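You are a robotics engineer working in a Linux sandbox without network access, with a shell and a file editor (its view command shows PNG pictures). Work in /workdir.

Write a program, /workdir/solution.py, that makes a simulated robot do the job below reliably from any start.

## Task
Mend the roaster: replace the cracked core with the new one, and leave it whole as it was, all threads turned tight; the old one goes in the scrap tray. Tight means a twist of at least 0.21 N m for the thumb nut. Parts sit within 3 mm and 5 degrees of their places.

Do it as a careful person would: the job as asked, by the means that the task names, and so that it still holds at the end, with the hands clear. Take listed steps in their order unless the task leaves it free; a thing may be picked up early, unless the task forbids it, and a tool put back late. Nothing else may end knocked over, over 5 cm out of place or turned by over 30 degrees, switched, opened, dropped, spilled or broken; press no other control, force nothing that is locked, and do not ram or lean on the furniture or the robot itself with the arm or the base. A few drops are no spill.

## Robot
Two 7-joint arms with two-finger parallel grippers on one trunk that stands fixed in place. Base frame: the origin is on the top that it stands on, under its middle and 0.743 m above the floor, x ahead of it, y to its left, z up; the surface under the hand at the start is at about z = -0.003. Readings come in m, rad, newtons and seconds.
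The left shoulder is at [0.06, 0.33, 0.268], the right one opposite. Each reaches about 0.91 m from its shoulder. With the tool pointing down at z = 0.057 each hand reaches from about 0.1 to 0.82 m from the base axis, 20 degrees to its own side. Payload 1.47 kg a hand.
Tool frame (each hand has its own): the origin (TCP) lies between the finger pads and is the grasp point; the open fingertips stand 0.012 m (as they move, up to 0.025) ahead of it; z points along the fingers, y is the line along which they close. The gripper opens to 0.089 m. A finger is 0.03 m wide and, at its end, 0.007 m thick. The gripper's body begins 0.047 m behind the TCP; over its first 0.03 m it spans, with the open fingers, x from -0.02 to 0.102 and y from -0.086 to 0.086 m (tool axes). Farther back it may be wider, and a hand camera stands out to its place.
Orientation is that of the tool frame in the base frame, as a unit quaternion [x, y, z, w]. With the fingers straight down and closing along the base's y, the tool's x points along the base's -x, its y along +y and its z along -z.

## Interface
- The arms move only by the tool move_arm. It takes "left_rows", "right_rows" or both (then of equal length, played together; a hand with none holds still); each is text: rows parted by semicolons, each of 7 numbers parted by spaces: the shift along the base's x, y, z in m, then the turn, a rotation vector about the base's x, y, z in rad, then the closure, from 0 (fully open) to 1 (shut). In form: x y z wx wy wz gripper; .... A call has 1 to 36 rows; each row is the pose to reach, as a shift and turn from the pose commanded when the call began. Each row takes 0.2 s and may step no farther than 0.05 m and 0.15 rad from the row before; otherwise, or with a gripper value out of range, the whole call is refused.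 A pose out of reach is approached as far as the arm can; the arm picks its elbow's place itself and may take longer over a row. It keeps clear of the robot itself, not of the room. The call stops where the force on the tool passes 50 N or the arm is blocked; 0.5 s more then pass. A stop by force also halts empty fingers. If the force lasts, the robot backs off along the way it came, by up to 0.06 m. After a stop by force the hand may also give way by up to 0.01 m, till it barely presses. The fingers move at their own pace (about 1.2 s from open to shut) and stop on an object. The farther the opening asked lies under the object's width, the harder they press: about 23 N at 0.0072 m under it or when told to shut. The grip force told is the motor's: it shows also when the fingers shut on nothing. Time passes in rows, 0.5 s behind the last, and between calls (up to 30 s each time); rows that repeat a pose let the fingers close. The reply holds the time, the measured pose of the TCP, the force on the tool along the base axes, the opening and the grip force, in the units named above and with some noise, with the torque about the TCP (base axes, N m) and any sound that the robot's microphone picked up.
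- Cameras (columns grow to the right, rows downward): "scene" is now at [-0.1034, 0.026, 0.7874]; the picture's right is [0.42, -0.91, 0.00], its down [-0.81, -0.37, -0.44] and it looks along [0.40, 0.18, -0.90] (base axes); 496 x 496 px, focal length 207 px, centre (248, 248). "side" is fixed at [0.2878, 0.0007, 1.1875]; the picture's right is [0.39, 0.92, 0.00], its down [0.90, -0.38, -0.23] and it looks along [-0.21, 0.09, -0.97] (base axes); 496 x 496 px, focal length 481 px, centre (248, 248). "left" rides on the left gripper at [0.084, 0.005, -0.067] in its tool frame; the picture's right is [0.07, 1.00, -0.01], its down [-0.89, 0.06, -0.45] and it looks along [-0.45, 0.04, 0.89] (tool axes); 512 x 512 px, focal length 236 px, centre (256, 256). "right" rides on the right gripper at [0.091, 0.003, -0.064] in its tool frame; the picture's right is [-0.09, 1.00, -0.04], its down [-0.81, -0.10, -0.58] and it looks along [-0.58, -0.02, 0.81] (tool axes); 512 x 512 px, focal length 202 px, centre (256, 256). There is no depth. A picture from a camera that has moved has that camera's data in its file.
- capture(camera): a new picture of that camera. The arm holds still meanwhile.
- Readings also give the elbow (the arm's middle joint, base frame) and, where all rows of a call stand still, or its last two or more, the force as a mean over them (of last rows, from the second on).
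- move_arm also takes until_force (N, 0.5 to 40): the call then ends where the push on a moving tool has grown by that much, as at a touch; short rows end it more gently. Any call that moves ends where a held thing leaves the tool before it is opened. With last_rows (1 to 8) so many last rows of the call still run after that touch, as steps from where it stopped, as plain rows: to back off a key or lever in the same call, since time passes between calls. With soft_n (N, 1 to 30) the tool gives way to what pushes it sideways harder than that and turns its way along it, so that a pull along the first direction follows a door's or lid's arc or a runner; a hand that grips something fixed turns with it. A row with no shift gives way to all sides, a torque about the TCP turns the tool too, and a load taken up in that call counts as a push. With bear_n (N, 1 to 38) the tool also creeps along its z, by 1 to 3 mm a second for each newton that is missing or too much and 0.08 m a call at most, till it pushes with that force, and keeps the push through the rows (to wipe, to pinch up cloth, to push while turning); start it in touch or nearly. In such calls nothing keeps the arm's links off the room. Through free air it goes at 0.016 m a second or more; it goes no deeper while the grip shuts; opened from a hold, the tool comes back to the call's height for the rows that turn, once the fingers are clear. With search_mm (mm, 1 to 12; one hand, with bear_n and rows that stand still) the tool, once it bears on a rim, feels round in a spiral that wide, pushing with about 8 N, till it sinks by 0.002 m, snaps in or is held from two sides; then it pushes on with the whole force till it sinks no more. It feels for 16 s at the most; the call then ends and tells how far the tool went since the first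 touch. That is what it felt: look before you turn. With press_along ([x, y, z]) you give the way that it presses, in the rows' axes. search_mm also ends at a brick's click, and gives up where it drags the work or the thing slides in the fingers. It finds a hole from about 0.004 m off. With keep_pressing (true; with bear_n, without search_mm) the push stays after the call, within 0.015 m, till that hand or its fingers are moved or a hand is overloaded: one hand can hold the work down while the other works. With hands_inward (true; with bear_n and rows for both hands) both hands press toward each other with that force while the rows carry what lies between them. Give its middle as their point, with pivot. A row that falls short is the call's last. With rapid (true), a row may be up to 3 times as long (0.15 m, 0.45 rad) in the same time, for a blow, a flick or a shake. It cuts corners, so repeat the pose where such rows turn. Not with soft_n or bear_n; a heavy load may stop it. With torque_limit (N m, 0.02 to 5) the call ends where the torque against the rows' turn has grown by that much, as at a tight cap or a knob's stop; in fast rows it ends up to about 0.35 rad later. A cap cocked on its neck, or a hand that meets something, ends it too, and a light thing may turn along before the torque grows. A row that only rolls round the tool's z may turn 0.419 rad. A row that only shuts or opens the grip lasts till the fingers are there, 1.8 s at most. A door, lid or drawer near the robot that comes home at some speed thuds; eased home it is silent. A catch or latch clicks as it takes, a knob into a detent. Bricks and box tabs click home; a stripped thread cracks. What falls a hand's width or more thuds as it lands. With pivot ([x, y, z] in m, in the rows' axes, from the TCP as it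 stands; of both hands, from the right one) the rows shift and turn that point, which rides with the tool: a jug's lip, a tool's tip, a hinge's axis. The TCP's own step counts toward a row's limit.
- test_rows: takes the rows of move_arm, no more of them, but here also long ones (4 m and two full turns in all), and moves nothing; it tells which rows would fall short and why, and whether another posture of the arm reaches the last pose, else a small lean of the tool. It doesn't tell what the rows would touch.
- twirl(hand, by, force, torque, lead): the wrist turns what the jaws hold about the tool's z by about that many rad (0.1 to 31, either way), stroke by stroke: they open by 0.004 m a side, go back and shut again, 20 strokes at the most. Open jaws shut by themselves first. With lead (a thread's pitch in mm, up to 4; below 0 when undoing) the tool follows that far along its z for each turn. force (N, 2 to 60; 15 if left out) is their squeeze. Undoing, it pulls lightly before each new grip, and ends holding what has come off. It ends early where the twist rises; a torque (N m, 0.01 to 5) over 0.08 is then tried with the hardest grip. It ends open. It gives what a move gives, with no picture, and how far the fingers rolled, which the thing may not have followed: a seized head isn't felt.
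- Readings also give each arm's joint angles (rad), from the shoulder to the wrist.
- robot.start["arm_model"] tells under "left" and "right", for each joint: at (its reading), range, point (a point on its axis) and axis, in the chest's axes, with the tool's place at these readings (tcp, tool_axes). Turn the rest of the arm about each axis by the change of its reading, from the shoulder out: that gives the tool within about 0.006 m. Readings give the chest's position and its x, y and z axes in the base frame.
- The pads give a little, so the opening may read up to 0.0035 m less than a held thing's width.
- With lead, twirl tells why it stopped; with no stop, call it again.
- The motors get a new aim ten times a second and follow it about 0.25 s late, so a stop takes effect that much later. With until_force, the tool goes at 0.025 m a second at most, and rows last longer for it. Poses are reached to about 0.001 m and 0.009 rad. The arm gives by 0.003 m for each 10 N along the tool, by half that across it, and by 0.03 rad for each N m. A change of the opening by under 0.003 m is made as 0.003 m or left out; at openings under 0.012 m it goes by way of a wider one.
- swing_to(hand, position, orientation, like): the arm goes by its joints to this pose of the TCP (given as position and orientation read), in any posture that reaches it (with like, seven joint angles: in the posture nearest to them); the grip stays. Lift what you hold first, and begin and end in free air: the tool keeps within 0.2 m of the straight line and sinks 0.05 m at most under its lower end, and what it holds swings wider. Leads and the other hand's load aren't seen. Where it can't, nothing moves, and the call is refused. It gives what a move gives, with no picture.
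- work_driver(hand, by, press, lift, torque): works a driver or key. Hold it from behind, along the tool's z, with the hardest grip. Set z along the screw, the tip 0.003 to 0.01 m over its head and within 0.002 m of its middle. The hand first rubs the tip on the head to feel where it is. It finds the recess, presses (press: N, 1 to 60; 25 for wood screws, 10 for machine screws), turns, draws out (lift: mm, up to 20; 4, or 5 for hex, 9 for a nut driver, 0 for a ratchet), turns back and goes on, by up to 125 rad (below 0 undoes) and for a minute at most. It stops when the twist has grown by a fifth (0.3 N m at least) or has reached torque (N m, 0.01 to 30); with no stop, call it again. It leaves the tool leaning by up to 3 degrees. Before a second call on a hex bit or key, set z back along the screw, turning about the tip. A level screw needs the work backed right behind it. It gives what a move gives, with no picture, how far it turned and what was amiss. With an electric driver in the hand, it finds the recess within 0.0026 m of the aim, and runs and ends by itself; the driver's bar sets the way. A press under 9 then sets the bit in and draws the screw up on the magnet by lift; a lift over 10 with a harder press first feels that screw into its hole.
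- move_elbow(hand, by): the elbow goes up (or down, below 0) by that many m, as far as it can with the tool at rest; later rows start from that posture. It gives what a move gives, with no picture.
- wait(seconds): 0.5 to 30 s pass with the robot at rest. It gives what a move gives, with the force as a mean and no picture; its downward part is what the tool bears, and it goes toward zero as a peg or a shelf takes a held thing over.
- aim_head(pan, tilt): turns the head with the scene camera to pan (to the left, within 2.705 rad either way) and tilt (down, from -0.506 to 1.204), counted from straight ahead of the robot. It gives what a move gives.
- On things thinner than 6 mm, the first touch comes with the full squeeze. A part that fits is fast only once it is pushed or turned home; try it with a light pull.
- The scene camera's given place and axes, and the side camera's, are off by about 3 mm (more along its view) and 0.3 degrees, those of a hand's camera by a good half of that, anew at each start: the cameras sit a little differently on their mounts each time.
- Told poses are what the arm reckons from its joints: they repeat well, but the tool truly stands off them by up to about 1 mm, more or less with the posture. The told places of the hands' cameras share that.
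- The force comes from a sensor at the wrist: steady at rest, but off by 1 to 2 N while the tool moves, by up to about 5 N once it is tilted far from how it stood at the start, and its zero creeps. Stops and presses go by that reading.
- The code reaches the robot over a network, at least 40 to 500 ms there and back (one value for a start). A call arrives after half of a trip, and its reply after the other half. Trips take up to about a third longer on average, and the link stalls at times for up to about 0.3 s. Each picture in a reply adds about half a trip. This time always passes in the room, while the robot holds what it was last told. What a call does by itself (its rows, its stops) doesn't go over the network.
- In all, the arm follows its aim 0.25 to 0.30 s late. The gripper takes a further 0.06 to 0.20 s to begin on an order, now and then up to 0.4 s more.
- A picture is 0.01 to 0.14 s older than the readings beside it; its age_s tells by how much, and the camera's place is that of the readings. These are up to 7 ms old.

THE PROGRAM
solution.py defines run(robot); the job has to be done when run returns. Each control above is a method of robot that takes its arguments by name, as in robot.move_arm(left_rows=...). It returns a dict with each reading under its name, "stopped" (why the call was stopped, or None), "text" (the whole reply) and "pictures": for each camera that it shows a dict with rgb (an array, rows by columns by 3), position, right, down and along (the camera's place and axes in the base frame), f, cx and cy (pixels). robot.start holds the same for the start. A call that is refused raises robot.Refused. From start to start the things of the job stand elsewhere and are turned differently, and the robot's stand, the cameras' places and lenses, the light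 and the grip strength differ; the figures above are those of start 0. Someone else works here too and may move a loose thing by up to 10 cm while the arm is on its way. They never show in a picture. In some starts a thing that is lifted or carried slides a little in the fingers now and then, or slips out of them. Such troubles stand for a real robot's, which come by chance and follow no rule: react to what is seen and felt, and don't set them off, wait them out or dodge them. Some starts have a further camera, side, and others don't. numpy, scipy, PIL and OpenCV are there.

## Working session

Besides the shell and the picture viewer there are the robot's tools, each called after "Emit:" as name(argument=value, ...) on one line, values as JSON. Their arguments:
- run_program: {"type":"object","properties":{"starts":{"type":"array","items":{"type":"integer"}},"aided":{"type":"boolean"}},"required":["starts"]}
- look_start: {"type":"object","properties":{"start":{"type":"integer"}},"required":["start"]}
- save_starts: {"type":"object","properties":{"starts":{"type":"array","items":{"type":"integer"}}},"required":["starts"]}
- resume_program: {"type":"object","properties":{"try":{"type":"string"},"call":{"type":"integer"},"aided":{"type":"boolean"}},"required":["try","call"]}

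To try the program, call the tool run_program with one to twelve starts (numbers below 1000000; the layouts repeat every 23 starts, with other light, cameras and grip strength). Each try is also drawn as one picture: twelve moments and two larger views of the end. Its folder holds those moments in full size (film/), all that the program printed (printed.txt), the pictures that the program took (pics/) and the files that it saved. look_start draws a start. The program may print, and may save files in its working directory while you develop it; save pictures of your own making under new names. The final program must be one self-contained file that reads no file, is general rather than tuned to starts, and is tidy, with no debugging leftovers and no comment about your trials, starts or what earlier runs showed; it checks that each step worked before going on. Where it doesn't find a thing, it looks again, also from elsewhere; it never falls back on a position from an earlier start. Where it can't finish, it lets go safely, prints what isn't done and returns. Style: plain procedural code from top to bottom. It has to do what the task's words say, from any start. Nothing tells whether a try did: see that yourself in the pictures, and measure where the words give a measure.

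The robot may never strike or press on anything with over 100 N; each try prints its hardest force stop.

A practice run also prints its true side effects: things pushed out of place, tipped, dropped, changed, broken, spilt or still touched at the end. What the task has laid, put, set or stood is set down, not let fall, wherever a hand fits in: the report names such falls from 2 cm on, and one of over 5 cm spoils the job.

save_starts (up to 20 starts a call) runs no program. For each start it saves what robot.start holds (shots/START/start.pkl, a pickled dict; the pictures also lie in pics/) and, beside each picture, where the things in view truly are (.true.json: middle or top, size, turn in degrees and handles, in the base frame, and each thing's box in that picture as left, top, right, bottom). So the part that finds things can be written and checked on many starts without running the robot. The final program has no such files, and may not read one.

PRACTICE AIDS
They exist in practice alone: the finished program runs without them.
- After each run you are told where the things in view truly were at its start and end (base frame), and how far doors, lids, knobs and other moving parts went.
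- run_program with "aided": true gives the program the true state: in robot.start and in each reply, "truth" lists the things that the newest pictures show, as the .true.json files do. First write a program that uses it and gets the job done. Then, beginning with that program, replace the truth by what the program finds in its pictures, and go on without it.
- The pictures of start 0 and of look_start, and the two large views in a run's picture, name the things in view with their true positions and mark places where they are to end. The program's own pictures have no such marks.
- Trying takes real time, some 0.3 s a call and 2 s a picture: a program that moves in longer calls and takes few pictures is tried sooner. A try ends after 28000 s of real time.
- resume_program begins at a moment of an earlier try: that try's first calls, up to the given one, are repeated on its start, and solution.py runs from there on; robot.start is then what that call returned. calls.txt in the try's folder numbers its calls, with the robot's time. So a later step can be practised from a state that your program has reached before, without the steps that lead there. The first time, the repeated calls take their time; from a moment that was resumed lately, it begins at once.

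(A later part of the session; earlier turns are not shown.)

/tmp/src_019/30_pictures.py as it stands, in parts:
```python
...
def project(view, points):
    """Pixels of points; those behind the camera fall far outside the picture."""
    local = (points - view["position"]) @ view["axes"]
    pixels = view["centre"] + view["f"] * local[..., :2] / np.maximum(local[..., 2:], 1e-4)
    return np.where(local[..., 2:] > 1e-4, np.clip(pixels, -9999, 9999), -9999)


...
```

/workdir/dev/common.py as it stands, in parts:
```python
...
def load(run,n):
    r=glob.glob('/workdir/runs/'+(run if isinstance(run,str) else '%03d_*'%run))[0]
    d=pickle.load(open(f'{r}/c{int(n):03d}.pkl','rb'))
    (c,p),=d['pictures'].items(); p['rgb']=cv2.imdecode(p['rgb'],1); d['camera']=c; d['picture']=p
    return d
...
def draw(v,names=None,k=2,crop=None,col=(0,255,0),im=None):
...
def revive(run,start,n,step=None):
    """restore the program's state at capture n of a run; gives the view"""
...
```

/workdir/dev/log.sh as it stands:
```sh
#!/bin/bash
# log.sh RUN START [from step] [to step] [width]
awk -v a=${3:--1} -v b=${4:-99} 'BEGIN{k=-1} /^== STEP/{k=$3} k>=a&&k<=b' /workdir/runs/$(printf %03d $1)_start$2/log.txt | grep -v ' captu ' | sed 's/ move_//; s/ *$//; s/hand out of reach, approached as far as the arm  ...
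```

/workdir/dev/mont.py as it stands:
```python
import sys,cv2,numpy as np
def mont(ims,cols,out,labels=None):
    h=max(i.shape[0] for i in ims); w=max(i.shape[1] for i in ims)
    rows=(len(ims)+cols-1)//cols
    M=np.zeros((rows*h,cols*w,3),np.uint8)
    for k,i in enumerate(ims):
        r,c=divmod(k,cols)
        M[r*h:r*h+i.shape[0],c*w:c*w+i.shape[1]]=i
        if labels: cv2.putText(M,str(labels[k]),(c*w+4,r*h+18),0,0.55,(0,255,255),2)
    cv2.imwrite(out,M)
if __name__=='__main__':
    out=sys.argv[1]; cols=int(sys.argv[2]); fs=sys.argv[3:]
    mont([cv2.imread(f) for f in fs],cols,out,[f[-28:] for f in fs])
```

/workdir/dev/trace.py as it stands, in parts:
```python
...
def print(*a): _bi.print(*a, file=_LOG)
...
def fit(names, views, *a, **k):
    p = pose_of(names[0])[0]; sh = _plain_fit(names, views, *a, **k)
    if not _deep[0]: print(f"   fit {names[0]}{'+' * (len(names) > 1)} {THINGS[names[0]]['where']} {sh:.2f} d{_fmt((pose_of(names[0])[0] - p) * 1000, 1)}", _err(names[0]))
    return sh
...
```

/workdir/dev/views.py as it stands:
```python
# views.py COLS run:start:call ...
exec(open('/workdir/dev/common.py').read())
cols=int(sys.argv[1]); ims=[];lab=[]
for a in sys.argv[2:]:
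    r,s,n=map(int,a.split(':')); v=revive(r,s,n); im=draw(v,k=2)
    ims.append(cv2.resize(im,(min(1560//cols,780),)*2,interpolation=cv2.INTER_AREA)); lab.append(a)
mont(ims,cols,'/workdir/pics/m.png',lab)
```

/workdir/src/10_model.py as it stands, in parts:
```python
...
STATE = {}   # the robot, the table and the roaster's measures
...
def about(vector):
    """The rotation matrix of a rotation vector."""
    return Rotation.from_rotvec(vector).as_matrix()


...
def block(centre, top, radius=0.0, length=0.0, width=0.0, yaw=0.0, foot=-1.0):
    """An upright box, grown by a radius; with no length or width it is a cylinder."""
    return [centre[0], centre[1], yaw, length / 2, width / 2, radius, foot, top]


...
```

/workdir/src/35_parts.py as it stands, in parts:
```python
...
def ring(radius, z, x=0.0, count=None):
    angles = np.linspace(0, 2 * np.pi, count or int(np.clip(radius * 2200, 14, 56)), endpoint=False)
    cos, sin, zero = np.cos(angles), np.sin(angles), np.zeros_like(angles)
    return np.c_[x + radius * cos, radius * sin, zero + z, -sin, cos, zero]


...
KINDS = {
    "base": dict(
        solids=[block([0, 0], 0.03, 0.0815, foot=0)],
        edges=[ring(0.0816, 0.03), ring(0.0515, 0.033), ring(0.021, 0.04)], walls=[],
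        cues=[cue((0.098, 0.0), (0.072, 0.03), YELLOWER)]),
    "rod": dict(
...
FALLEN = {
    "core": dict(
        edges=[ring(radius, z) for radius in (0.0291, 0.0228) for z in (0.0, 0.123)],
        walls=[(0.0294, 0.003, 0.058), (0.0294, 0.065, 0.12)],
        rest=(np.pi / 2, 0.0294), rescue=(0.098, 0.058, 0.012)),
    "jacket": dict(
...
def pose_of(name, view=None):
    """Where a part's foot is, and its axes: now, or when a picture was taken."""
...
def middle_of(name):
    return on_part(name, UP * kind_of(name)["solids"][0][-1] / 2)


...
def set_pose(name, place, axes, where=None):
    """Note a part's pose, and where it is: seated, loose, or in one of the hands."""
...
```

View /workdir/pics/m.png

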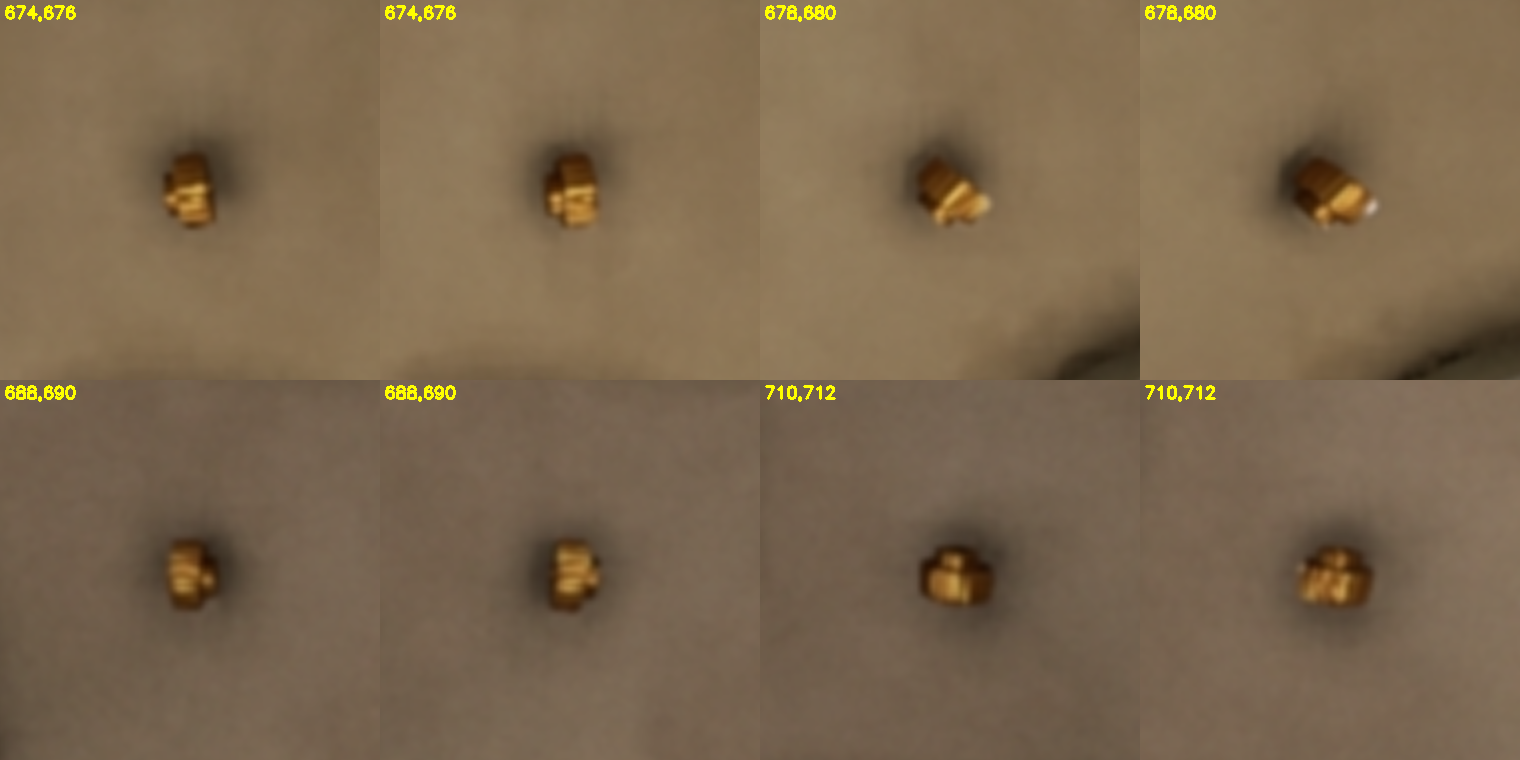

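```bash
cd /workdir && cat > dev/nutpics.py <<'E'
# close views of tilted / low-angle nuts over all runs
exec(open('/workdir/dev/common.py').read())
out=[]
for f in sorted(glob.glob('/workdir/runs/01[3-9]_*/c*.pkl')):
    d=pickle.load(open(f,'rb'))
    (c,p),=d['pictures'].items()
    for t in d.get('truth',[]):
        if 'centre' in t and t['name'] in ('thumb nut','roaster lid','clamp yoke','new core','cracked core','roaster jacket'):
            e=np.array(p['position'])-t['centre']
            out.append((f[14:],t['name'],t['tilt'],np.linalg.norm(e),np.degrees(np.arcsin(e[2]/np.linalg.norm(e))),t['centre'],t['yaw']))
pickle.dump(out,open('/tmp/seen.pkl','wb'))
import collections
g=collections.defaultdict(list)
for o in out:
    if o[2]>15: g[(o[0].split('/')[0],o[1],tuple(np.round(o[5],2).tolist()),round(o[2]/10)*10)].append((int(o[0].split('/c')[1][:-4]),round(float(o[3]),2)))
for k,v in g.items(): print(k,sorted(v,key=lambda x:x[1])[:4])
E
python3 dev/nutpics.py | head -40; awk '/^#83[0-9] /,0' runs/019_start3/log.txt | grep -v "swing\|captu" | cut -c1-150 | head -50
```

```text
('014_start0', 'roaster lid', (0.15, -0.11, 0.04), 20) [(36, 0.12)]
('014_start0', 'roaster lid', (0.16, -0.1, 0.02), 30) [(38, 0.18), (46, 0.41), (48, 0.41), (50, 0.41)]
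('014_start21', 'roaster lid', (0.18, 0.12, 0.02), 30) [(35, 0.13), (37, 0.18), (44, 0.31), (46, 0.31)]
('018_start13', 'clamp yoke', (0.18, -0.16, 0.25), 20) [(335, 0.07)]
('018_start7', 'cracked core', (0.47, -0.1, 0.16), 30) [(206, 0.16)]
('018_start7', 'cracked core', (0.48, -0.09, 0.21), 40) [(209, 0.17)]
('018_start7', 'cracked core', (0.12, 0.1, 0.16), 40) [(213, 0.17)]
('018_start7', 'cracked core', (0.17, 0.09, 0.03), 80) [(220, 0.22), (232, 0.3), (222, 0.31), (235, 0.34)]
('019_start13', 'thumb nut', (0.26, 0.02, 0.01), 90) [(699, 0.34), (710, 0.34), (712, 0.34), (674, 0.35)]
('019_start2', 'thumb nut', (0.12, 0.28, 0.01), 90) [(930, 0.34), (968, 0.35), (928, 0.36), (878, 0.38)]
#830 1283.2 move_ l [0.1612,-0.0585,0.2125] y1.18 F[1.,-0.2,2.4] Mz0.0 g0.0262/28 err[-0.6,-1.3,0.7]t0/0.1 until=3.0 TOUCH 
   fit second nut left 0.93 d[0.,-0.,-0.2] err[-0.6,-1.3,0.5] tilt 0/0.1
#832 1284.7 move_ l [0.1608,-0.0583,0.2144] y1.18 F[0.8,0.4,-0.2] Mz0.01 g0.0262/28 err[-0.9,-1.1,0.4]t0/0.0   
#833 1285.8 move_ l [0.1599,-0.0619,0.2142] y1.18 F[0.8,0.3,0.] Mz0.0 g0.0262/27 err[-0.8,-1.7,0.2]t0/0.0   
#834 1287.3 move_ l [0.1601,-0.0624,0.2127] y1.18 F[1.,-0.1,1.5] Mz0.01 g0.0262/28 err[-0.6,-1.2,-0.3]t0/0.1 until=3.0 TOUCH 
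#835 1288.9 move_ l [0.1602,-0.0623,0.2122] y1.18 F[0.7,0.2,2.6] Mz0.0 g0.0262/28 err[-0.5,-1.1,0.2]t0/0.0 until=3.0 TOUCH 
   fit second nut left 0.96 d[0.,-0.,0.4] err[-0.5,-1.1,0.6] tilt 0/0.0
#837 1290.4 move_ l [0.1599,-0.0622,0.2144] y1.18 F[0.8,0.3,-0.3] Mz0.01 g0.0262/28 err[-0.8,-1.,0.8]t0/0.0   
Setback: the second nut does not go into its seat.
#838 1292.4 move_ l [0.1597,-0.0621,0.2447] y1.18 F[0.8,0.3,-0.2] Mz0.01 g0.0262/28 err[-0.,-0.9,0.1]t0/0.0 until=9.0  
  plan left midway room 0.025 lean 0.00 stroke -5.2 [0.335,0.015,-0.003]
   fit second nut left 0.93 d[0.5,-0.,0.3] err[0.2,-1.,-0.2] tilt 0/0.2
#842 1296.8 move_ l [0.334,0.0146,0.1124] y1.57 F[0.8,0.3,-0.1] Mz0.01 g0.0262/28 err[0.6,-1.1,1.]t0/0.2   
#843 1298.3 move_ l [0.3344,0.0144,0.094] y1.57 F[0.9,0.2,0.3] Mz0.0 g0.0/13  until=3.0 stopped in row 5 (left hand): the held thing left the tool; th
Setback: the left arm was stopped in row 5 (left hand): the held thing left the tool; the commanded pose is now the measured one.
== LOST second nut [0.335,0.015,0.069] []
#844 1299.7 move_ l [0.3344,0.0144,0.094] y1.57 F[0.8,0.2,0.3] Mz0.0 g0.0141/0   
  plan left None room 0.025
#847 1303.4 move_ l [0.2954,0.067,0.2691] y1.18 F[0.6,0.3,0.3] Mz0.0 g0.0141/0   
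   find second nut True [0.2863,0.0253,-0.0034] 
   fit second nut loose 0.71 d[-0.3,-0.3,-1.4] 
#849 1306.3 move_ l [0.2952,0.0671,0.2697] y1.18 F[0.8,0.3,0.3] Mz0.0 g0.038/0   
  plan left loose room 0.025 lean 0.00 stroke 5.2 [0.286,0.025,-0.005]
   fit second nut loose 0.62 d[0.1,0.8,-0.3] 
#852 1309.7 move_ l [0.2856,0.0255,0.0496] y0.79 F[0.8,0.1,0.5] Mz0.0 g0.038/0   
   fit second nut loose 0.58 d[0.,0.,0.] 
== LOST second nut [0.286,0.026,-0.005] []
   find second nut False  
  plan left None room 0.025
#856 1314.6 move_ l [0.2193,-0.0016,0.2701] y1.18 F[0.9,0.2,0.4] Mz0.01 g0.038/0   
   find second nut True [0.2274,-0.1932,0.1745] 
   fit second nut loose 0.94 d[-0.,-0.,0.] 
  plan left loose room 0.010 lean 0.00 stroke 5.2 [0.227,-0.193,0.174]
   fit second nut loose 0.83 d[-0.6,-0.9,-0.1] 
#860 1319.7 move_ l [0.2267,-0.1942,0.2296] y0.79 F[0.9,0.2,0.4] Mz0.0 g0.038/0   
   fit second nut loose 0.83 d[-0.2,-0.3,-0.9] 
#862 1321.2 move_ l [0.2269,-0.1942,0.2285] y0.79 F[0.8,0.4,0.4] Mz0.01 g0.038/0   
#863 1323.7 move_ l [0.2265,-0.1943,0.2002] y0.79 F[0.9,0.4,0.5] Mz0.0 g0.038/0 until=3.0  
#864 1325.2 move_ l [0.2266,-0.1942,0.2] y0.79 F[1.,0.2,0.6] Mz0.01 g0.0262/28   
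#865 1326.8 move_ l [0.2266,-0.1942,0.2] y0.79 F[1.6,-1.3,0.3] Mz0.01 g0.0262/28  until=9.0 TOUCH 
#866 1327.9 move_ l [0.2266,-0.1943,0.2] y0.79 F[1.1,0.2,0.5] Mz-0.01 g0.0262/28  until=12.0  
#867 1329.3 move_ l [0.2265,-0.1943,0.2] y0.79 F[0.9,0.3,0.4] Mz0.0 g0.0376/0   
#868 1331.0 move_ l [0.2264,-0.1946,0.2649] y0.79 F[0.8,0.4,0.4] Mz0.01 g0.0376/0   
Setback: the second nut is caught.
  plan left loose room 0.009 lean 0.00 stroke 5.2 [0.226,-0.194,0.174]
   fit second nut loose 0.87 d[0.1,-0.2,-0.] 
#871 1334.2 move_ l [0.2267,-0.1953,0.2281] y0.79 F[0.8,0.4,0.6] Mz0.01 g0.0376/0   
   fit second nut loose 0.86 d[-0.3,-0.1,-0.7] 
#873 1335.7 move_ l [0.2267,-0.1951,0.2284] y0.79 F[0.8,0.4,0.3] Mz0.01 g0.0376/0   
#874 1338.1 move_ l [0.2264,-0.195,0.1991] y0.79 F[1.1,0.6,1.1] Mz0.0 g0.0376/0 until=3.0  
```

```bash
cd /workdir && dev/log.sh 19 3 11 11 130 | grep -n "LOST\|Setback\|plan \|TOUCH" | cut -c1-130 | head -40; python3 dev/views.py 4 19:3:831 19:3:848 19:3:851 19:3:853
```

```text
2:  plan left loose room 0.025 lean 0.00 stroke 5.2 [-0.005,-0.155,-0.003]
15:  plan left seated room 0.025 lean 0.00 stroke -5.2 [0.161,-0.059,0.175]
30:#509 888.2 l [0.1603,-0.0602,0.2131] y1.17 F[1.,0.7,0.7] Mz0.02 g0.027/28 err[-0.3,-1.1,0.5]t0/0.2 until=3.0 TOUCH
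31:#510 889.6 l [0.1602,-0.0601,0.2131] y1.17 F[0.8,0.9,0.4] Mz0.02 g0.027/28 err[-0.4,-1.,0.5]t0/0.2 until=3.0 TOUCH
35:#514 894.1 l [0.1604,-0.0595,0.2116] y1.17 F[0.9,0.7,1.5] Mz0.01 g0.027/28 err[-0.3,-1.4,-0.5]t0/0.1 until=3.0 TOUCH
36:#515 895.4 l [0.1604,-0.0595,0.2118] y1.17 F[0.9,0.5,1.] Mz0.03 g0.027/28 err[-0.3,-1.4,-0.3]t0/0.1 until=3.0 TOUCH
40:#519 899.7 l [0.1605,-0.0611,0.2119] y1.17 F[0.8,1.2,2.9] Mz-0.01 g0.027/28 err[-0.1,-1.,0.1]t0/0.1 until=3.0 TOUCH
41:#520 901.0 l [0.1605,-0.0611,0.212] y1.17 F[0.8,0.8,1.1] Mz0.01 g0.027/28 err[-0.1,-1.,0.2]t0/0.1 until=3.0 TOUCH
45:#524 905.3 l [0.1602,-0.0594,0.2124] y1.17 F[0.8,0.7,2.6] Mz0.02 g0.027/28 err[-0.6,-1.2,0.5]t0/0.1 until=3.0 TOUCH
46:#525 906.7 l [0.1601,-0.0591,0.2125] y1.17 F[0.6,0.7,0.1] Mz0.01 g0.027/28 err[-0.7,-0.9,0.6]t0/0.0 until=3.0 TOUCH
50:#529 911.0 l [0.1612,-0.0604,0.2126] y1.17 F[0.6,0.8,2.5] Mz0.0 g0.027/28 err[-0.4,-1.4,0.2]t0/0.1 until=3.0 TOUCH
51:#530 912.3 l [0.1612,-0.0603,0.2126] y1.17 F[0.8,0.3,1.2] Mz0.01 g0.027/28 err[-0.4,-1.3,0.2]t0/0.1 until=3.0 TOUCH
55:#534 916.6 l [0.1592,-0.0597,0.2125] y1.17 F[0.6,0.7,2.2] Mz0.01 g0.027/28 err[-0.5,-1.6,-0.1]t0/0.1 until=3.0 TOUCH
56:#535 918.1 l [0.1592,-0.0597,0.2127] y1.17 F[0.6,0.3,3.] Mz0.03 g0.027/28 err[-0.5,-1.6,0.1]t0/0.1 until=3.0 TOUCH
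60:#539 922.3 l [0.1616,-0.0602,0.2122] y1.17 F[0.5,0.8,2.8] Mz0.03 g0.027/28 err[-0.,-1.2,0.3]t0/0.1 until=3.0 TOUCH
61:#540 923.8 l [0.1616,-0.0602,0.2125] y1.17 F[0.4,1.1,3.5] Mz0.01 g0.027/28 err[-0.,-1.2,-0.4]t0/0.1 until=3.0 TOUCH
65:#544 927.9 l [0.1617,-0.0586,0.2126] y1.17 F[0.7,0.5,2.4] Mz0.01 g0.027/28 err[-0.3,-1.4,-0.1]t0/0.1 until=3.0 TOUCH
66:#545 929.5 l [0.1619,-0.0585,0.2125] y1.17 F[0.8,0.3,3.2] Mz0.01 g0.027/28 err[-0.1,-1.3,-0.2]t0/0.1 until=3.0 TOUCH
70:#549 933.6 l [0.1598,-0.0623,0.2126] y1.17 F[0.9,0.2,2.2] Mz0.03 g0.027/28 err[-0.1,-1.2,-0.3]t0/0.1 until=3.0 TOUCH
71:#550 935.3 l [0.1598,-0.0623,0.2125] y1.17 F[0.9,0.3,3.1] Mz0.01 g0.027/28 err[-0.1,-1.2,-0.4]t0/0.1 until=3.0 TOUCH
74:Setback: the second nut does not go into its seat.
76:  plan left midway room 0.025 lean 0.00 stroke -5.2 [0.31,0.035,-0.003]
82:#559 949.5 l [0.3103,0.0349,0.0231] y1.58 F[0.9,0.3,0.3] Mz0.01 g0.027/28 err[0.1,-0.8,0.9]t0/0.3 until=3.0 TOUCH
83:#560 950.7 l [0.3103,0.0349,0.0231] y1.58 F[0.8,0.5,0.6] Mz0.01 g0.027/28 err[0.1,-0.8,0.9]t0/0.3 until=3.0 TOUCH
87:  plan left loose room 0.025 lean 0.00 stroke 5.2 [0.31,0.035,-0.003]
97:  plan left seated room 0.025 lean 0.00 stroke -5.2 [0.161,-0.06,0.175]
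110:#581 977.9 l [0.1604,-0.06,0.2129] y1.18 F[0.8,-0.1,1.6] Mz0.01 g0.027/28 err[-0.3,-1.7,-0.]t0/0.2 until=3.0 TOUCH
111:#582 979.4 l [0.1603,-0.06,0.2124] y1.18 F[0.9,0.3,2.3] Mz0.0 g0.027/28 err[-0.4,-1.7,0.5]t0/0.3 until=3.0 TOUCH
115:#586 983.5 l [0.1611,-0.0589,0.2125] y1.18 F[0.8,0.3,2.1] Mz0.0 g0.027/28 err[-0.6,-1.6,0.2]t0/0.3 until=3.0 TOUCH
116:#587 985.0 l [0.1611,-0.0589,0.2121] y1.18 F[0.7,0.4,2.8] Mz0.01 g0.027/28 err[-0.6,-1.6,-0.2]t0/0.3 until=3.0 TOUCH
120:#591 989.2 l [0.1599,-0.0608,0.2124] y1.18 F[1.,0.6,2.6] Mz0.01 g0.027/28 err[-0.9,-1.5,0.5]t0/0.3 until=3.0 TOUCH
121:#592 990.7 l [0.1599,-0.0609,0.2125] y1.18 F[1.2,-0.3,2.2] Mz0.03 g0.027/28 err[0.2,-1.6,-0.4]t0/0.1 until=3.0 TOUCH
125:#596 994.8 l [0.1599,-0.059,0.2127] y1.18 F[1.,-0.1,1.6] Mz0.01 g0.027/28 err[-0.9,-1.6,-0.5]t0/0.2 until=3.0 TOUCH
126:#597 996.3 l [0.1599,-0.059,0.2123] y1.18 F[0.9,0.2,2.3] Mz0.01 g0.027/28 err[-0.9,-1.6,0.1]t0/0.2 until=3.0 TOUCH
130:#601 1000.4 l [0.1613,-0.0607,0.2132] y1.18 F[1.2,-0.3,1.3] Mz0.01 g0.027/28 err[-0.3,-1.4,-0.1]t0/0.1 until=3.0 TOUCH
134:#605 1004.6 l [0.1595,-0.06,0.2128] y1.18 F[1.,0.1,1.3] Mz0.02 g0.027/28 err[-0.3,-1.6,-0.4]t0/0.2 until=3.0 TOUCH
135:#606 1006.1 l [0.1594,-0.06,0.2121] y1.18 F[0.9,0.2,2.3] Mz0.0 g0.027/28 err[-0.4,-1.6,-0.1]t0/0.2 until=3.0 TOUCH
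139:#610 1010.0 l [0.1615,-0.0602,0.2131] y1.18 F[0.9,0.,0.9] Mz0.02 g0.027/28 err[-0.2,-1.9,0.1]t0/0.1 until=3.0 TOUCH
140:#611 1011.7 l [0.1615,-0.0602,0.2131] y1.18 F[1.,0.,1.8] Mz0.0 g0.027/28 err[-0.2,-1.9,0.1]t0/0.1 until=3.0 TOUCH
144:#615 1015.9 l [0.1616,-0.0581,0.2127] y1.18 F[1.,0.,1.3] Mz0.01 g0.027/28 err[-0.1,-1.7,-0.6]t0/0.2 until=3.0 TOUCH
```

View /workdir/pics/m.png

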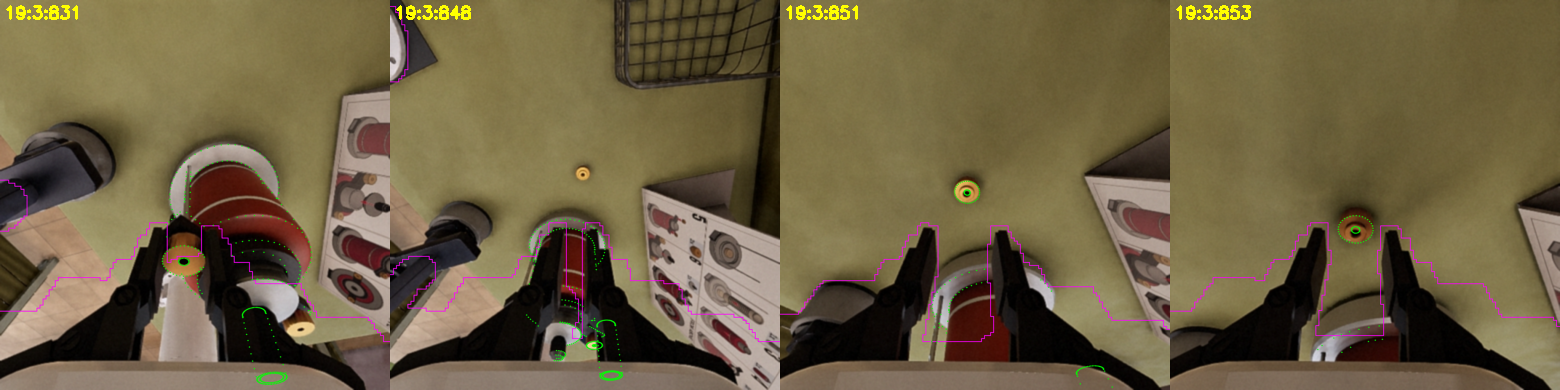

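```bash
cd /workdir && sed -n '/^def pointing_down/,/^$/p;/^def block(/,/^$/p;/^def tip_reach/,/^$/p' src/10_model.py; sed -n '/^def hand_balls/,/^def arm_balls/p' src/10_model.py; cat > /tmp/t.py <<'E'
exec(open('/workdir/dev/common.py').read())
vs=[revive(19,3,n) for n in (851,853)]; name='second nut'
K=KINDS['nut']; ims=[]
for rc,hc in ((.0066,.005),):
    K['solids']=[block([0,0],.0158,rc,foot=0),block([0,0],.0158,.0125,foot=hc)]
    FALLEN['nut'].update(edges=[ring(.0125,.0158,count=36),ring(.0125,hc,count=36),ring(rc,0,count=20),ring(.003,0),ring(.003,.0158)],walls=[(.0129,hc+.001,.015)])
    set_pose(name,np.array([.2863,.026,STATE['table']+.0163]),about([0,-np.pi,0]),'loose')
    for s in (.002,.001): print(fit([name],vs,[s,s,.001,0,0,0,0],least=0),pose_of(name)[0])
    for v in vs:
      for nm in ([],[name]):
        im=draw(v,nm,k=7); u=(project(v,middle_of(name)[None])[0]*7).astype(int); ims.append(im[u[1]-190:u[1]+190,u[0]-190:u[0]+190])
mont(ims,4,'/workdir/pics/m.png',['']*4)
E
python3 /tmp/t.py
```

```text
def pointing_down(yaw, lean=0.0):
    """Tool axes with the fingers down and the camera toward yaw.

def tip_reach(gap):
    """How far the fingertips stand ahead of the TCP at an opening."""
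    return np.sqrt(0.055 ** 2 - (gap / 2 - 0.0089) ** 2) - 0.030

def block(centre, top, radius=0.0, length=0.0, width=0.0, yaw=0.0, foot=-1.0):
    """An upright box, grown by a radius; with no length or width it is a cylinder."""
    return [centre[0], centre[1], yaw, length / 2, width / 2, radius, foot, top]

def hand_balls(hand, gap):
    """Balls (x, y, z, radius) round the hand, in tool axes.

    The first two are the berth that the robot keeps from itself; then come
    the camera and the body, and last the fingers.
    """
    y, z = gap / 2, tip_reach(gap)
    camera = ARMS[hand]["eye"] + [0.004, 0.0, -0.008]
    middle = [[0, 0, -0.09, 0.066], [*camera, 0.035],
              [*camera, 0.02], [0.065, 0, -0.095, 0.016], [0, 0, -0.128, 0.042]]
    side = np.array([[0, 0.024, -0.088, 0.034], [0, y / 2 + 0.043, -0.07, 0.022],
                     [0, y + 0.02, z - 0.06, 0.018], [0, y + 0.002, z - 0.03, 0.015],
                     [0.009, y + 0.003, z - 0.006, 0.006], [-0.009, y + 0.003, z - 0.006, 0.006]])
    return np.vstack([middle, np.c_[side, side * [1, -1, 1, 1]].reshape(-1, 4)])


def arm_balls(hand, joints=None, outfit=None):
0.6681505282494666 [0.2853 0.0248 0.0138]
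0.6750106016444419 [0.2853 0.0249 0.0139]
```

View /workdir/pics/m.png

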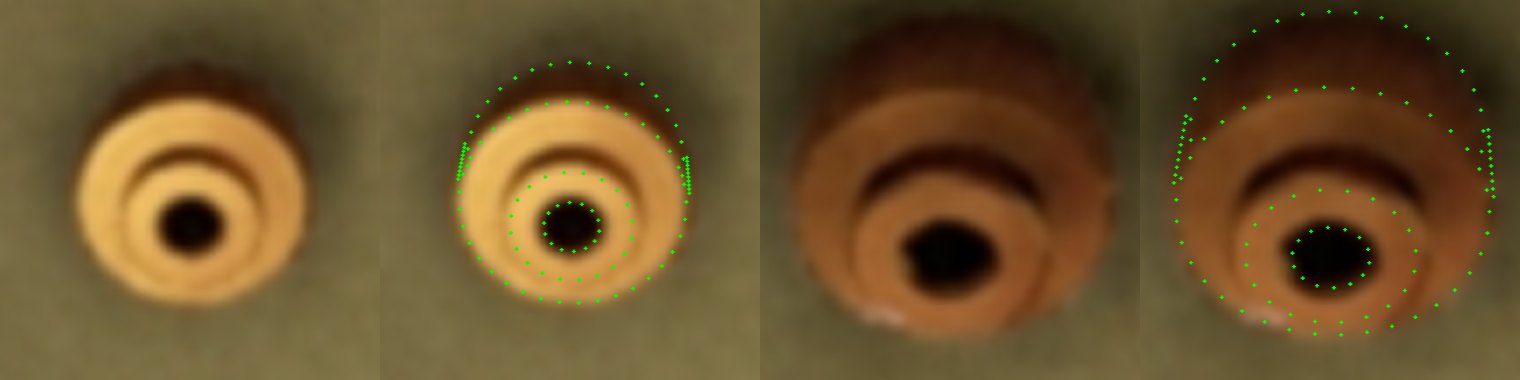

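```bash
cd /workdir && sed -n '/^def pointing_down/,/^def /p' src/10_model.py; cat > /tmp/t.py <<'E'
exec(open('/workdir/dev/common.py').read())
vs=[revive(19,3,n) for n in (851,853)]; name='second nut'
K=KINDS['nut']
def ev(rc,hc,rh,R):
    K['solids']=[block([0,0],.0158,rc,foot=0),block([0,0],.0158,R,foot=hc)]
    FALLEN['nut'].update(edges=[ring(R,.0158,count=36),ring(R,hc,count=36),ring(rc,0,count=24),ring(rc,hc,count=24),ring(rh,0),ring(rh,.0158)],walls=[(R+.0002,hc+.001,.015)])
    set_pose(name,np.array([.2853,.0249,.0138]),about([0,-np.pi,0]),'loose')
    return fit([name],vs,[.0007,.0007,.001,0,0,0,0],least=0)
x=np.array([.0076,.0047,.0035,.0128])
for it in range(2):
  for i in range(4):
    c=[x+np.eye(4)[i]*d for d in (-.0006,-.0003,0,.0003,.0006)]; s=[ev(*y) for y in c]; x=c[np.argmax(s)]; print(i,np.round(s,2),x)
E
python3 /tmp/t.py; cat src/30_pictures.py | sed -n 1,109p; sed -n '/^def flat_tones/,/^def /p;/^def table_tone/,/^def /p;/^def add_to_map/,/^def /p' src/*.py
```

```text
def pointing_down(yaw, lean=0.0):
    """Tool axes with the fingers down and the camera toward yaw.

    A lean tips the hand about its closing line, the wrist toward the camera.
    """
    return about(UP * yaw) @ about([0.0, lean, 0.0]) @ np.diag([1.0, -1.0, -1.0])


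def heading(angle):
0 [0.68 0.71 0.71 0.7  0.67] [0.0076 0.0047 0.0035 0.0128]
1 [0.7  0.71 0.71 0.71 0.71] [0.0076 0.005  0.0035 0.0128]
2 [0.67 0.69 0.71 0.71 0.7 ] [0.0076 0.005  0.0035 0.0128]
3 [0.75 0.76 0.71 0.62 0.52] [0.0076 0.005  0.0035 0.0125]
0 [0.74 0.75 0.76 0.76 0.72] [0.0076 0.005  0.0035 0.0125]
1 [0.76 0.77 0.76 0.75 0.74] [0.0076 0.0047 0.0035 0.0125]
2 [0.72 0.75 0.76 0.76 0.75] [0.0076 0.0047 0.0038 0.0125]
3 [0.69 0.76 0.77 0.72 0.62] [0.0076 0.0047 0.0038 0.0125]


# ---------------------------------------------------------------- pictures

def project(view, points):
    """Pixels of points; those behind the camera fall far outside the picture."""
    local = (points - view["position"]) @ view["axes"]
    pixels = view["centre"] + view["f"] * local[..., :2] / np.maximum(local[..., 2:], 1e-4)
    return np.where(local[..., 2:] > 1e-4, np.clip(pixels, -9999, 9999), -9999)


def rays(view, pixels):
    flat = (np.asarray(pixels, float) - view["centre"]) / view["f"]
    return np.concatenate([flat, np.ones_like(flat[..., :1])], -1) @ view["axes"].T


def on_plane(view, pixels, z):
    """Where the rays through pixels meet the level plane at height z."""
    ray = rays(view, pixels)
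    return view["position"] + ray * (z - view["position"][2]) / np.minimum(ray[..., 2:], -1e-3)


def sample(image, pixels, outside=0.0):
    """The image's values at pixels, interpolated."""
    pixels = pixels.astype(np.float32)
    spread = pixels.reshape(-1, pixels.shape[-2], 2)
    values = cv2.remap(image.astype(np.float32, copy=False), spread, None, cv2.INTER_LINEAR,
                       borderValue=(outside,) * 4)
    return values.reshape(pixels.shape[:-1] + image.shape[2:])


def tones(rgb):
    """Log brightness, redness and blueness; the last two barely change with the light."""
    red, green, blue = cv2.split(np.log(rgb + 8))
    return np.dstack([(red + green + blue) / 3, red - green, blue - (red + green) / 2])


def finger_blocks(gap):
    """Blocks round the fingers and the gripper's body, in tool axes."""
    tip, blocks = tip_reach(gap), [block([0, 0], -0.05, 0.02, 0.045, 0.07, foot=-0.15)]
    for way in (1, -1):
        for top, inner, width in ((0.0, 0.0, 0.0075), (0.012, 0.0, 0.011), (0.03, 0.0, 0.018),
                                  (0.042, 0.002, 0.036), (0.056, 0.002, 0.055)):
            blocks.append(block([0, way * (gap / 2 + inner + width / 2)], tip - top, 0,
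                                0.03 + 0.08 * top, width, foot=-0.07))
    return blocks


def covered(view, hits):
    """A mask of the pixels whose rays hit something, by a test on unit rays."""
    rows, columns = view["smooth"].shape[:2]
    ray = rays(view, np.stack(np.meshgrid(np.arange(1.5, columns, 4), np.arange(1.5, rows, 4)), -1))
    mask = hits(ray / np.linalg.norm(ray, axis=2, keepdims=True)).astype(np.float32)
    return cv2.resize(cv2.dilate(mask, np.ones((3, 3))), (columns, rows), interpolation=cv2.INTER_NEAREST)


def robot_balls(camera):
    """Balls round the mast and the arms, leaving out the camera's own hand."""
    balls = [MAST_BALLS[:-1]]
    for hand in ARMS:
        outfit = hand_balls(hand, ARMS[hand]["gap"])
        centres, radii = arm_balls(hand, outfit=outfit[:0] if hand == camera else outfit)
        balls.append(np.c_[centres[0], 1.1 * radii])
    return np.vstack(balls)


def meets_balls(eye, ray, balls, length=np.inf):
    """Which unit rays from an eye meet a ball within their length."""
    offsets, radii = balls[:, :3] - eye, balls[:, 3]
    distances = np.linalg.norm(offsets, axis=1)
    seen = distances > radii + 0.012
    tangents = np.sqrt(distances[seen] ** 2 - radii[seen] ** 2)
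    return ((ray @ offsets[seen].T > tangents) & (tangents < length)).any(-1)


def meets_fingers(view, ray):
    eye, ray = (view["position"] - view["tcp"]) @ view["tool"], (ray @ view["tool"])[..., None, :]
    x, y, _, half_length, half_width, radius, foot, top = np.array(view["fingers"]).T
    half = np.c_[half_length + radius, half_width + radius, (top - foot) / 2] / np.abs(ray)
    middle = (np.c_[x, y, (top + foot) / 2] - eye) / ray
    return (np.maximum((middle - half).max(-1), 0) < (middle + half).min(-1)).any(-1)


def as_view(camera, picture):
    """A picture with its camera's place, its edges, its tones and what the robot hides."""
    smooth = cv2.GaussianBlur(picture["rgb"].astype(np.float32), (0, 0), 0.7)
    dx, dy = (cv2.Sobel(smooth, -1, *order, scale=0.15) for order in ((1, 0), (0, 1)))
    power = (dx * dx + dy * dy).sum(2, keepdims=True)
    grain = max(2.2 * np.sqrt(np.percentile(power, 35)), 2.5)
    field = np.dstack([(dx * dx - dy * dy).sum(2), 2 * (dx * dy).sum(2)]) / (power + 9 * grain ** 2)
    view = {"camera": camera, "position": np.array(picture["position"]), "f": picture["f"],
            "axes": np.transpose([picture[key] for key in ("right", "down", "along")]),
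            "centre": np.array([picture["cx"], picture["cy"]]) - 0.5, "smooth": smooth, "grain": grain,
            "field": cv2.GaussianBlur(field.astype(np.float32), (0, 0), 1.2), "balls": robot_balls(camera),
            "arms": {hand: dict(arm) for hand, arm in ARMS.items()}}
    robot = covered(view, lambda ray: meets_balls(view["position"], ray, view["balls"]))
    if camera in ARMS:
        arm = ARMS[camera]
        view.update(tcp=arm["position"], tool=arm["tool"], fingers=finger_blocks(arm["gap"]),
                    position=view["position"] + arm["tool"] @ arm["mount"])
        if arm["gap"] > FULL_GAP - 0.0004 and len(arm["mounts"]) < 5:
            calibrate(view)
        robot += covered(view, lambda ray: meets_fingers(view, ray))
    view["tones"] = np.where(robot[..., None] > 0, np.nan, tones(smooth))
    return view


def look(camera):
    return as_view(camera, call("capture", camera=camera)["pictures"][camera])
def flat_tones(view, z):
    """A picture's tones on the grid at some height, without the robot and the known parts."""
    covers = np.zeros(view["tones"].shape[:2], np.uint8)
    for name in THINGS:
        pixels = project(view, on_part(name, hull_of(name, 0.005)))
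        if np.abs(pixels).max() < 9999:
            cv2.fillConvexPoly(covers, cv2.convexHull(pixels.astype(np.int32)), 1)
    image = np.where(covers[..., None], np.nan, view["tones"])
    return sample(image, project(view, grid_at(z)), np.nan)


def table_tone(flat):
def table_tone(flat):
    """The tone of the bare table in a flattened picture."""
    known = STATE["bare"] if STATE["bare"].any() else STATE["top"] & (np.linalg.norm(GRID, axis=2) < 0.3)
    known = known & np.isfinite(flat[..., 0])
    return np.median(flat[known], axis=0) if known.sum() > 50 else np.full(3, np.nan)


def add_to_map(view):
def add_to_map(view):
    """Note what a picture shows of the table: where it is bare, and where clutter stands."""
    flat = flat_tones(view, STATE["table"])
    steep = apart(GRID.T, view["position"]).T < 1.3 * view["position"][2]
    seen = np.isfinite(flat[..., 0]) & steep & STATE["top"]
    light = np.nan_to_num(flat[..., 0])
    ripple = np.abs(light - cv2.blur(light * seen, (5, 5)) / (cv2.blur(1.0 * seen, (5, 5)) + 1e-6))
    unlike = np.linalg.norm((flat - table_tone(flat)) * [0.3, 2.0, 1.0], axis=2)
    bare = opened(seen & (ripple < 0.06) & (cv2.medianBlur(np.float32(np.nan_to_num(unlike)), 3) < 0.38), 0.02)
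    pieces = ndimage.label(bare)[0]
    bare &= np.bincount(pieces.ravel())[pieces] * CELL ** 2 > 0.008
    if np.isfinite(unlike).any():
        STATE["bare"] |= bare & (STATE["clutter"] > 0 if view["camera"] in ARMS else True)
        STATE["seen"] |= seen
    note_clutter()


def note_clutter():
```

```bash
cd /workdir && python3 dev/views.py 4 19:2:876 19:2:878 19:2:928 19:2:956 2>&1 | tail -3; grep -n "LOST\|Setback\|== STEP\|leant" runs/019_start2/log.txt | cut -c1-170 | tail -32
```

```text
167:Setback: swing_to was refused: it found no way there; nothing moved.
171:Setback: swing_to was refused: it found no way there; nothing moved.
174:Setback: swing_to was refused: it found no way there; nothing moved.
190:== STEP 2 lid aside after call 136 t 262.8 scale 0.9641 table -0.0045
208:Setback: the left arm finds no clear route.
210:Setback: the left arm finds no clear route.
212:Setback: the left arm finds no clear route.
214:Setback: the left arm finds no clear route.
229:== STEP 3 yoke aside after call 157 t 298.9 scale 0.9641 table -0.0045
246:Setback: the left arm finds no clear route.
249:Setback: the left arm finds no clear route.
257:Setback: swing_to was refused: it found no way there; nothing moved.
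275:== STEP 4 jacket aside after call 187 t 360.9 scale 0.9641 table -0.0045
308:== STEP 5 cracked core tray after call 211 t 404.9 scale 0.9641 table -0.0045
343:== STEP 6 new core seated after call 234 t 444.5 scale 0.9641 table -0.0045
397:== STEP 7 jacket seated after call 261 t 491.8 scale 0.9641 table -0.0045
437:== STEP 8 yoke seated after call 288 t 540.8 scale 0.9641 table -0.0045
474:== STEP 9 lid seated after call 312 t 576.6 scale 0.9641 table -0.0045
488:Setback: the right arm was stopped in row 5 (right hand): the held thing left the tool; the commanded pose is now the measured one.
489:== LOST lid [0.203,0.13,0.087] [([0.212, 0.108, 0.014], 0)]
543:== STEP 10 first nut seated after call 360 t 650.9 scale 0.9641 table -0.0045
696:Setback: the first nut does not sit right.
818:Setback: the first nut does not come off.
993:== STEP 11 second nut seated after call 730 t 1274.2 scale 0.9641 table -0.0045
1075:Setback: the second nut does not go into its seat.
1159:Setback: the fingers did not close on the second nut.
1302:Setback: the roaster is nowhere to be seen.
1309:== LOST second nut [0.19,-0.063,0.168] [([0.115, 0.279, 0.009], 90), ([0.188, -0.204, 0.167], 0)]
1327:Setback: no hand can get at the second nut.
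1328:Setback: no hand can get at the second nut.
1342:    raise Setback(f"the {name} could not be brought to its place")
1343:<run_path>.Setback: the second nut could not be brought to its place
```

```bash
cd /workdir && cat > /tmp/t.py <<'E'
exec(open('/workdir/dev/common.py').read())
ims=[];lab=[]
for r,n in (('014_start0',36),('014_start0',38),('014_start21',35),('014_start21',37)):
    d=load(r,n); p=d['picture']; t=[t for t in d['truth'] if t['name']=='roaster lid'][0]
    A=np.array([p[k] for k in('right','down','along')]); l=A@(np.array(t['centre'])-p['position']); u=(p['f']*l[:2]/l[2]+256)*2
    im=cv2.resize(p['rgb'][...,::-1],None,fx=2,fy=2,interpolation=cv2.INTER_CUBIC); u=np.clip(u.astype(int),190,834); ims.append(im[u[1]-190:u[1]+190,u[0]-190:u[0]+190]); lab.append(str(t['tilt']))
mont(ims,4,'/workdir/pics/m2.png',lab)
E
python3 /tmp/t.py
```

```text
(no output)
```

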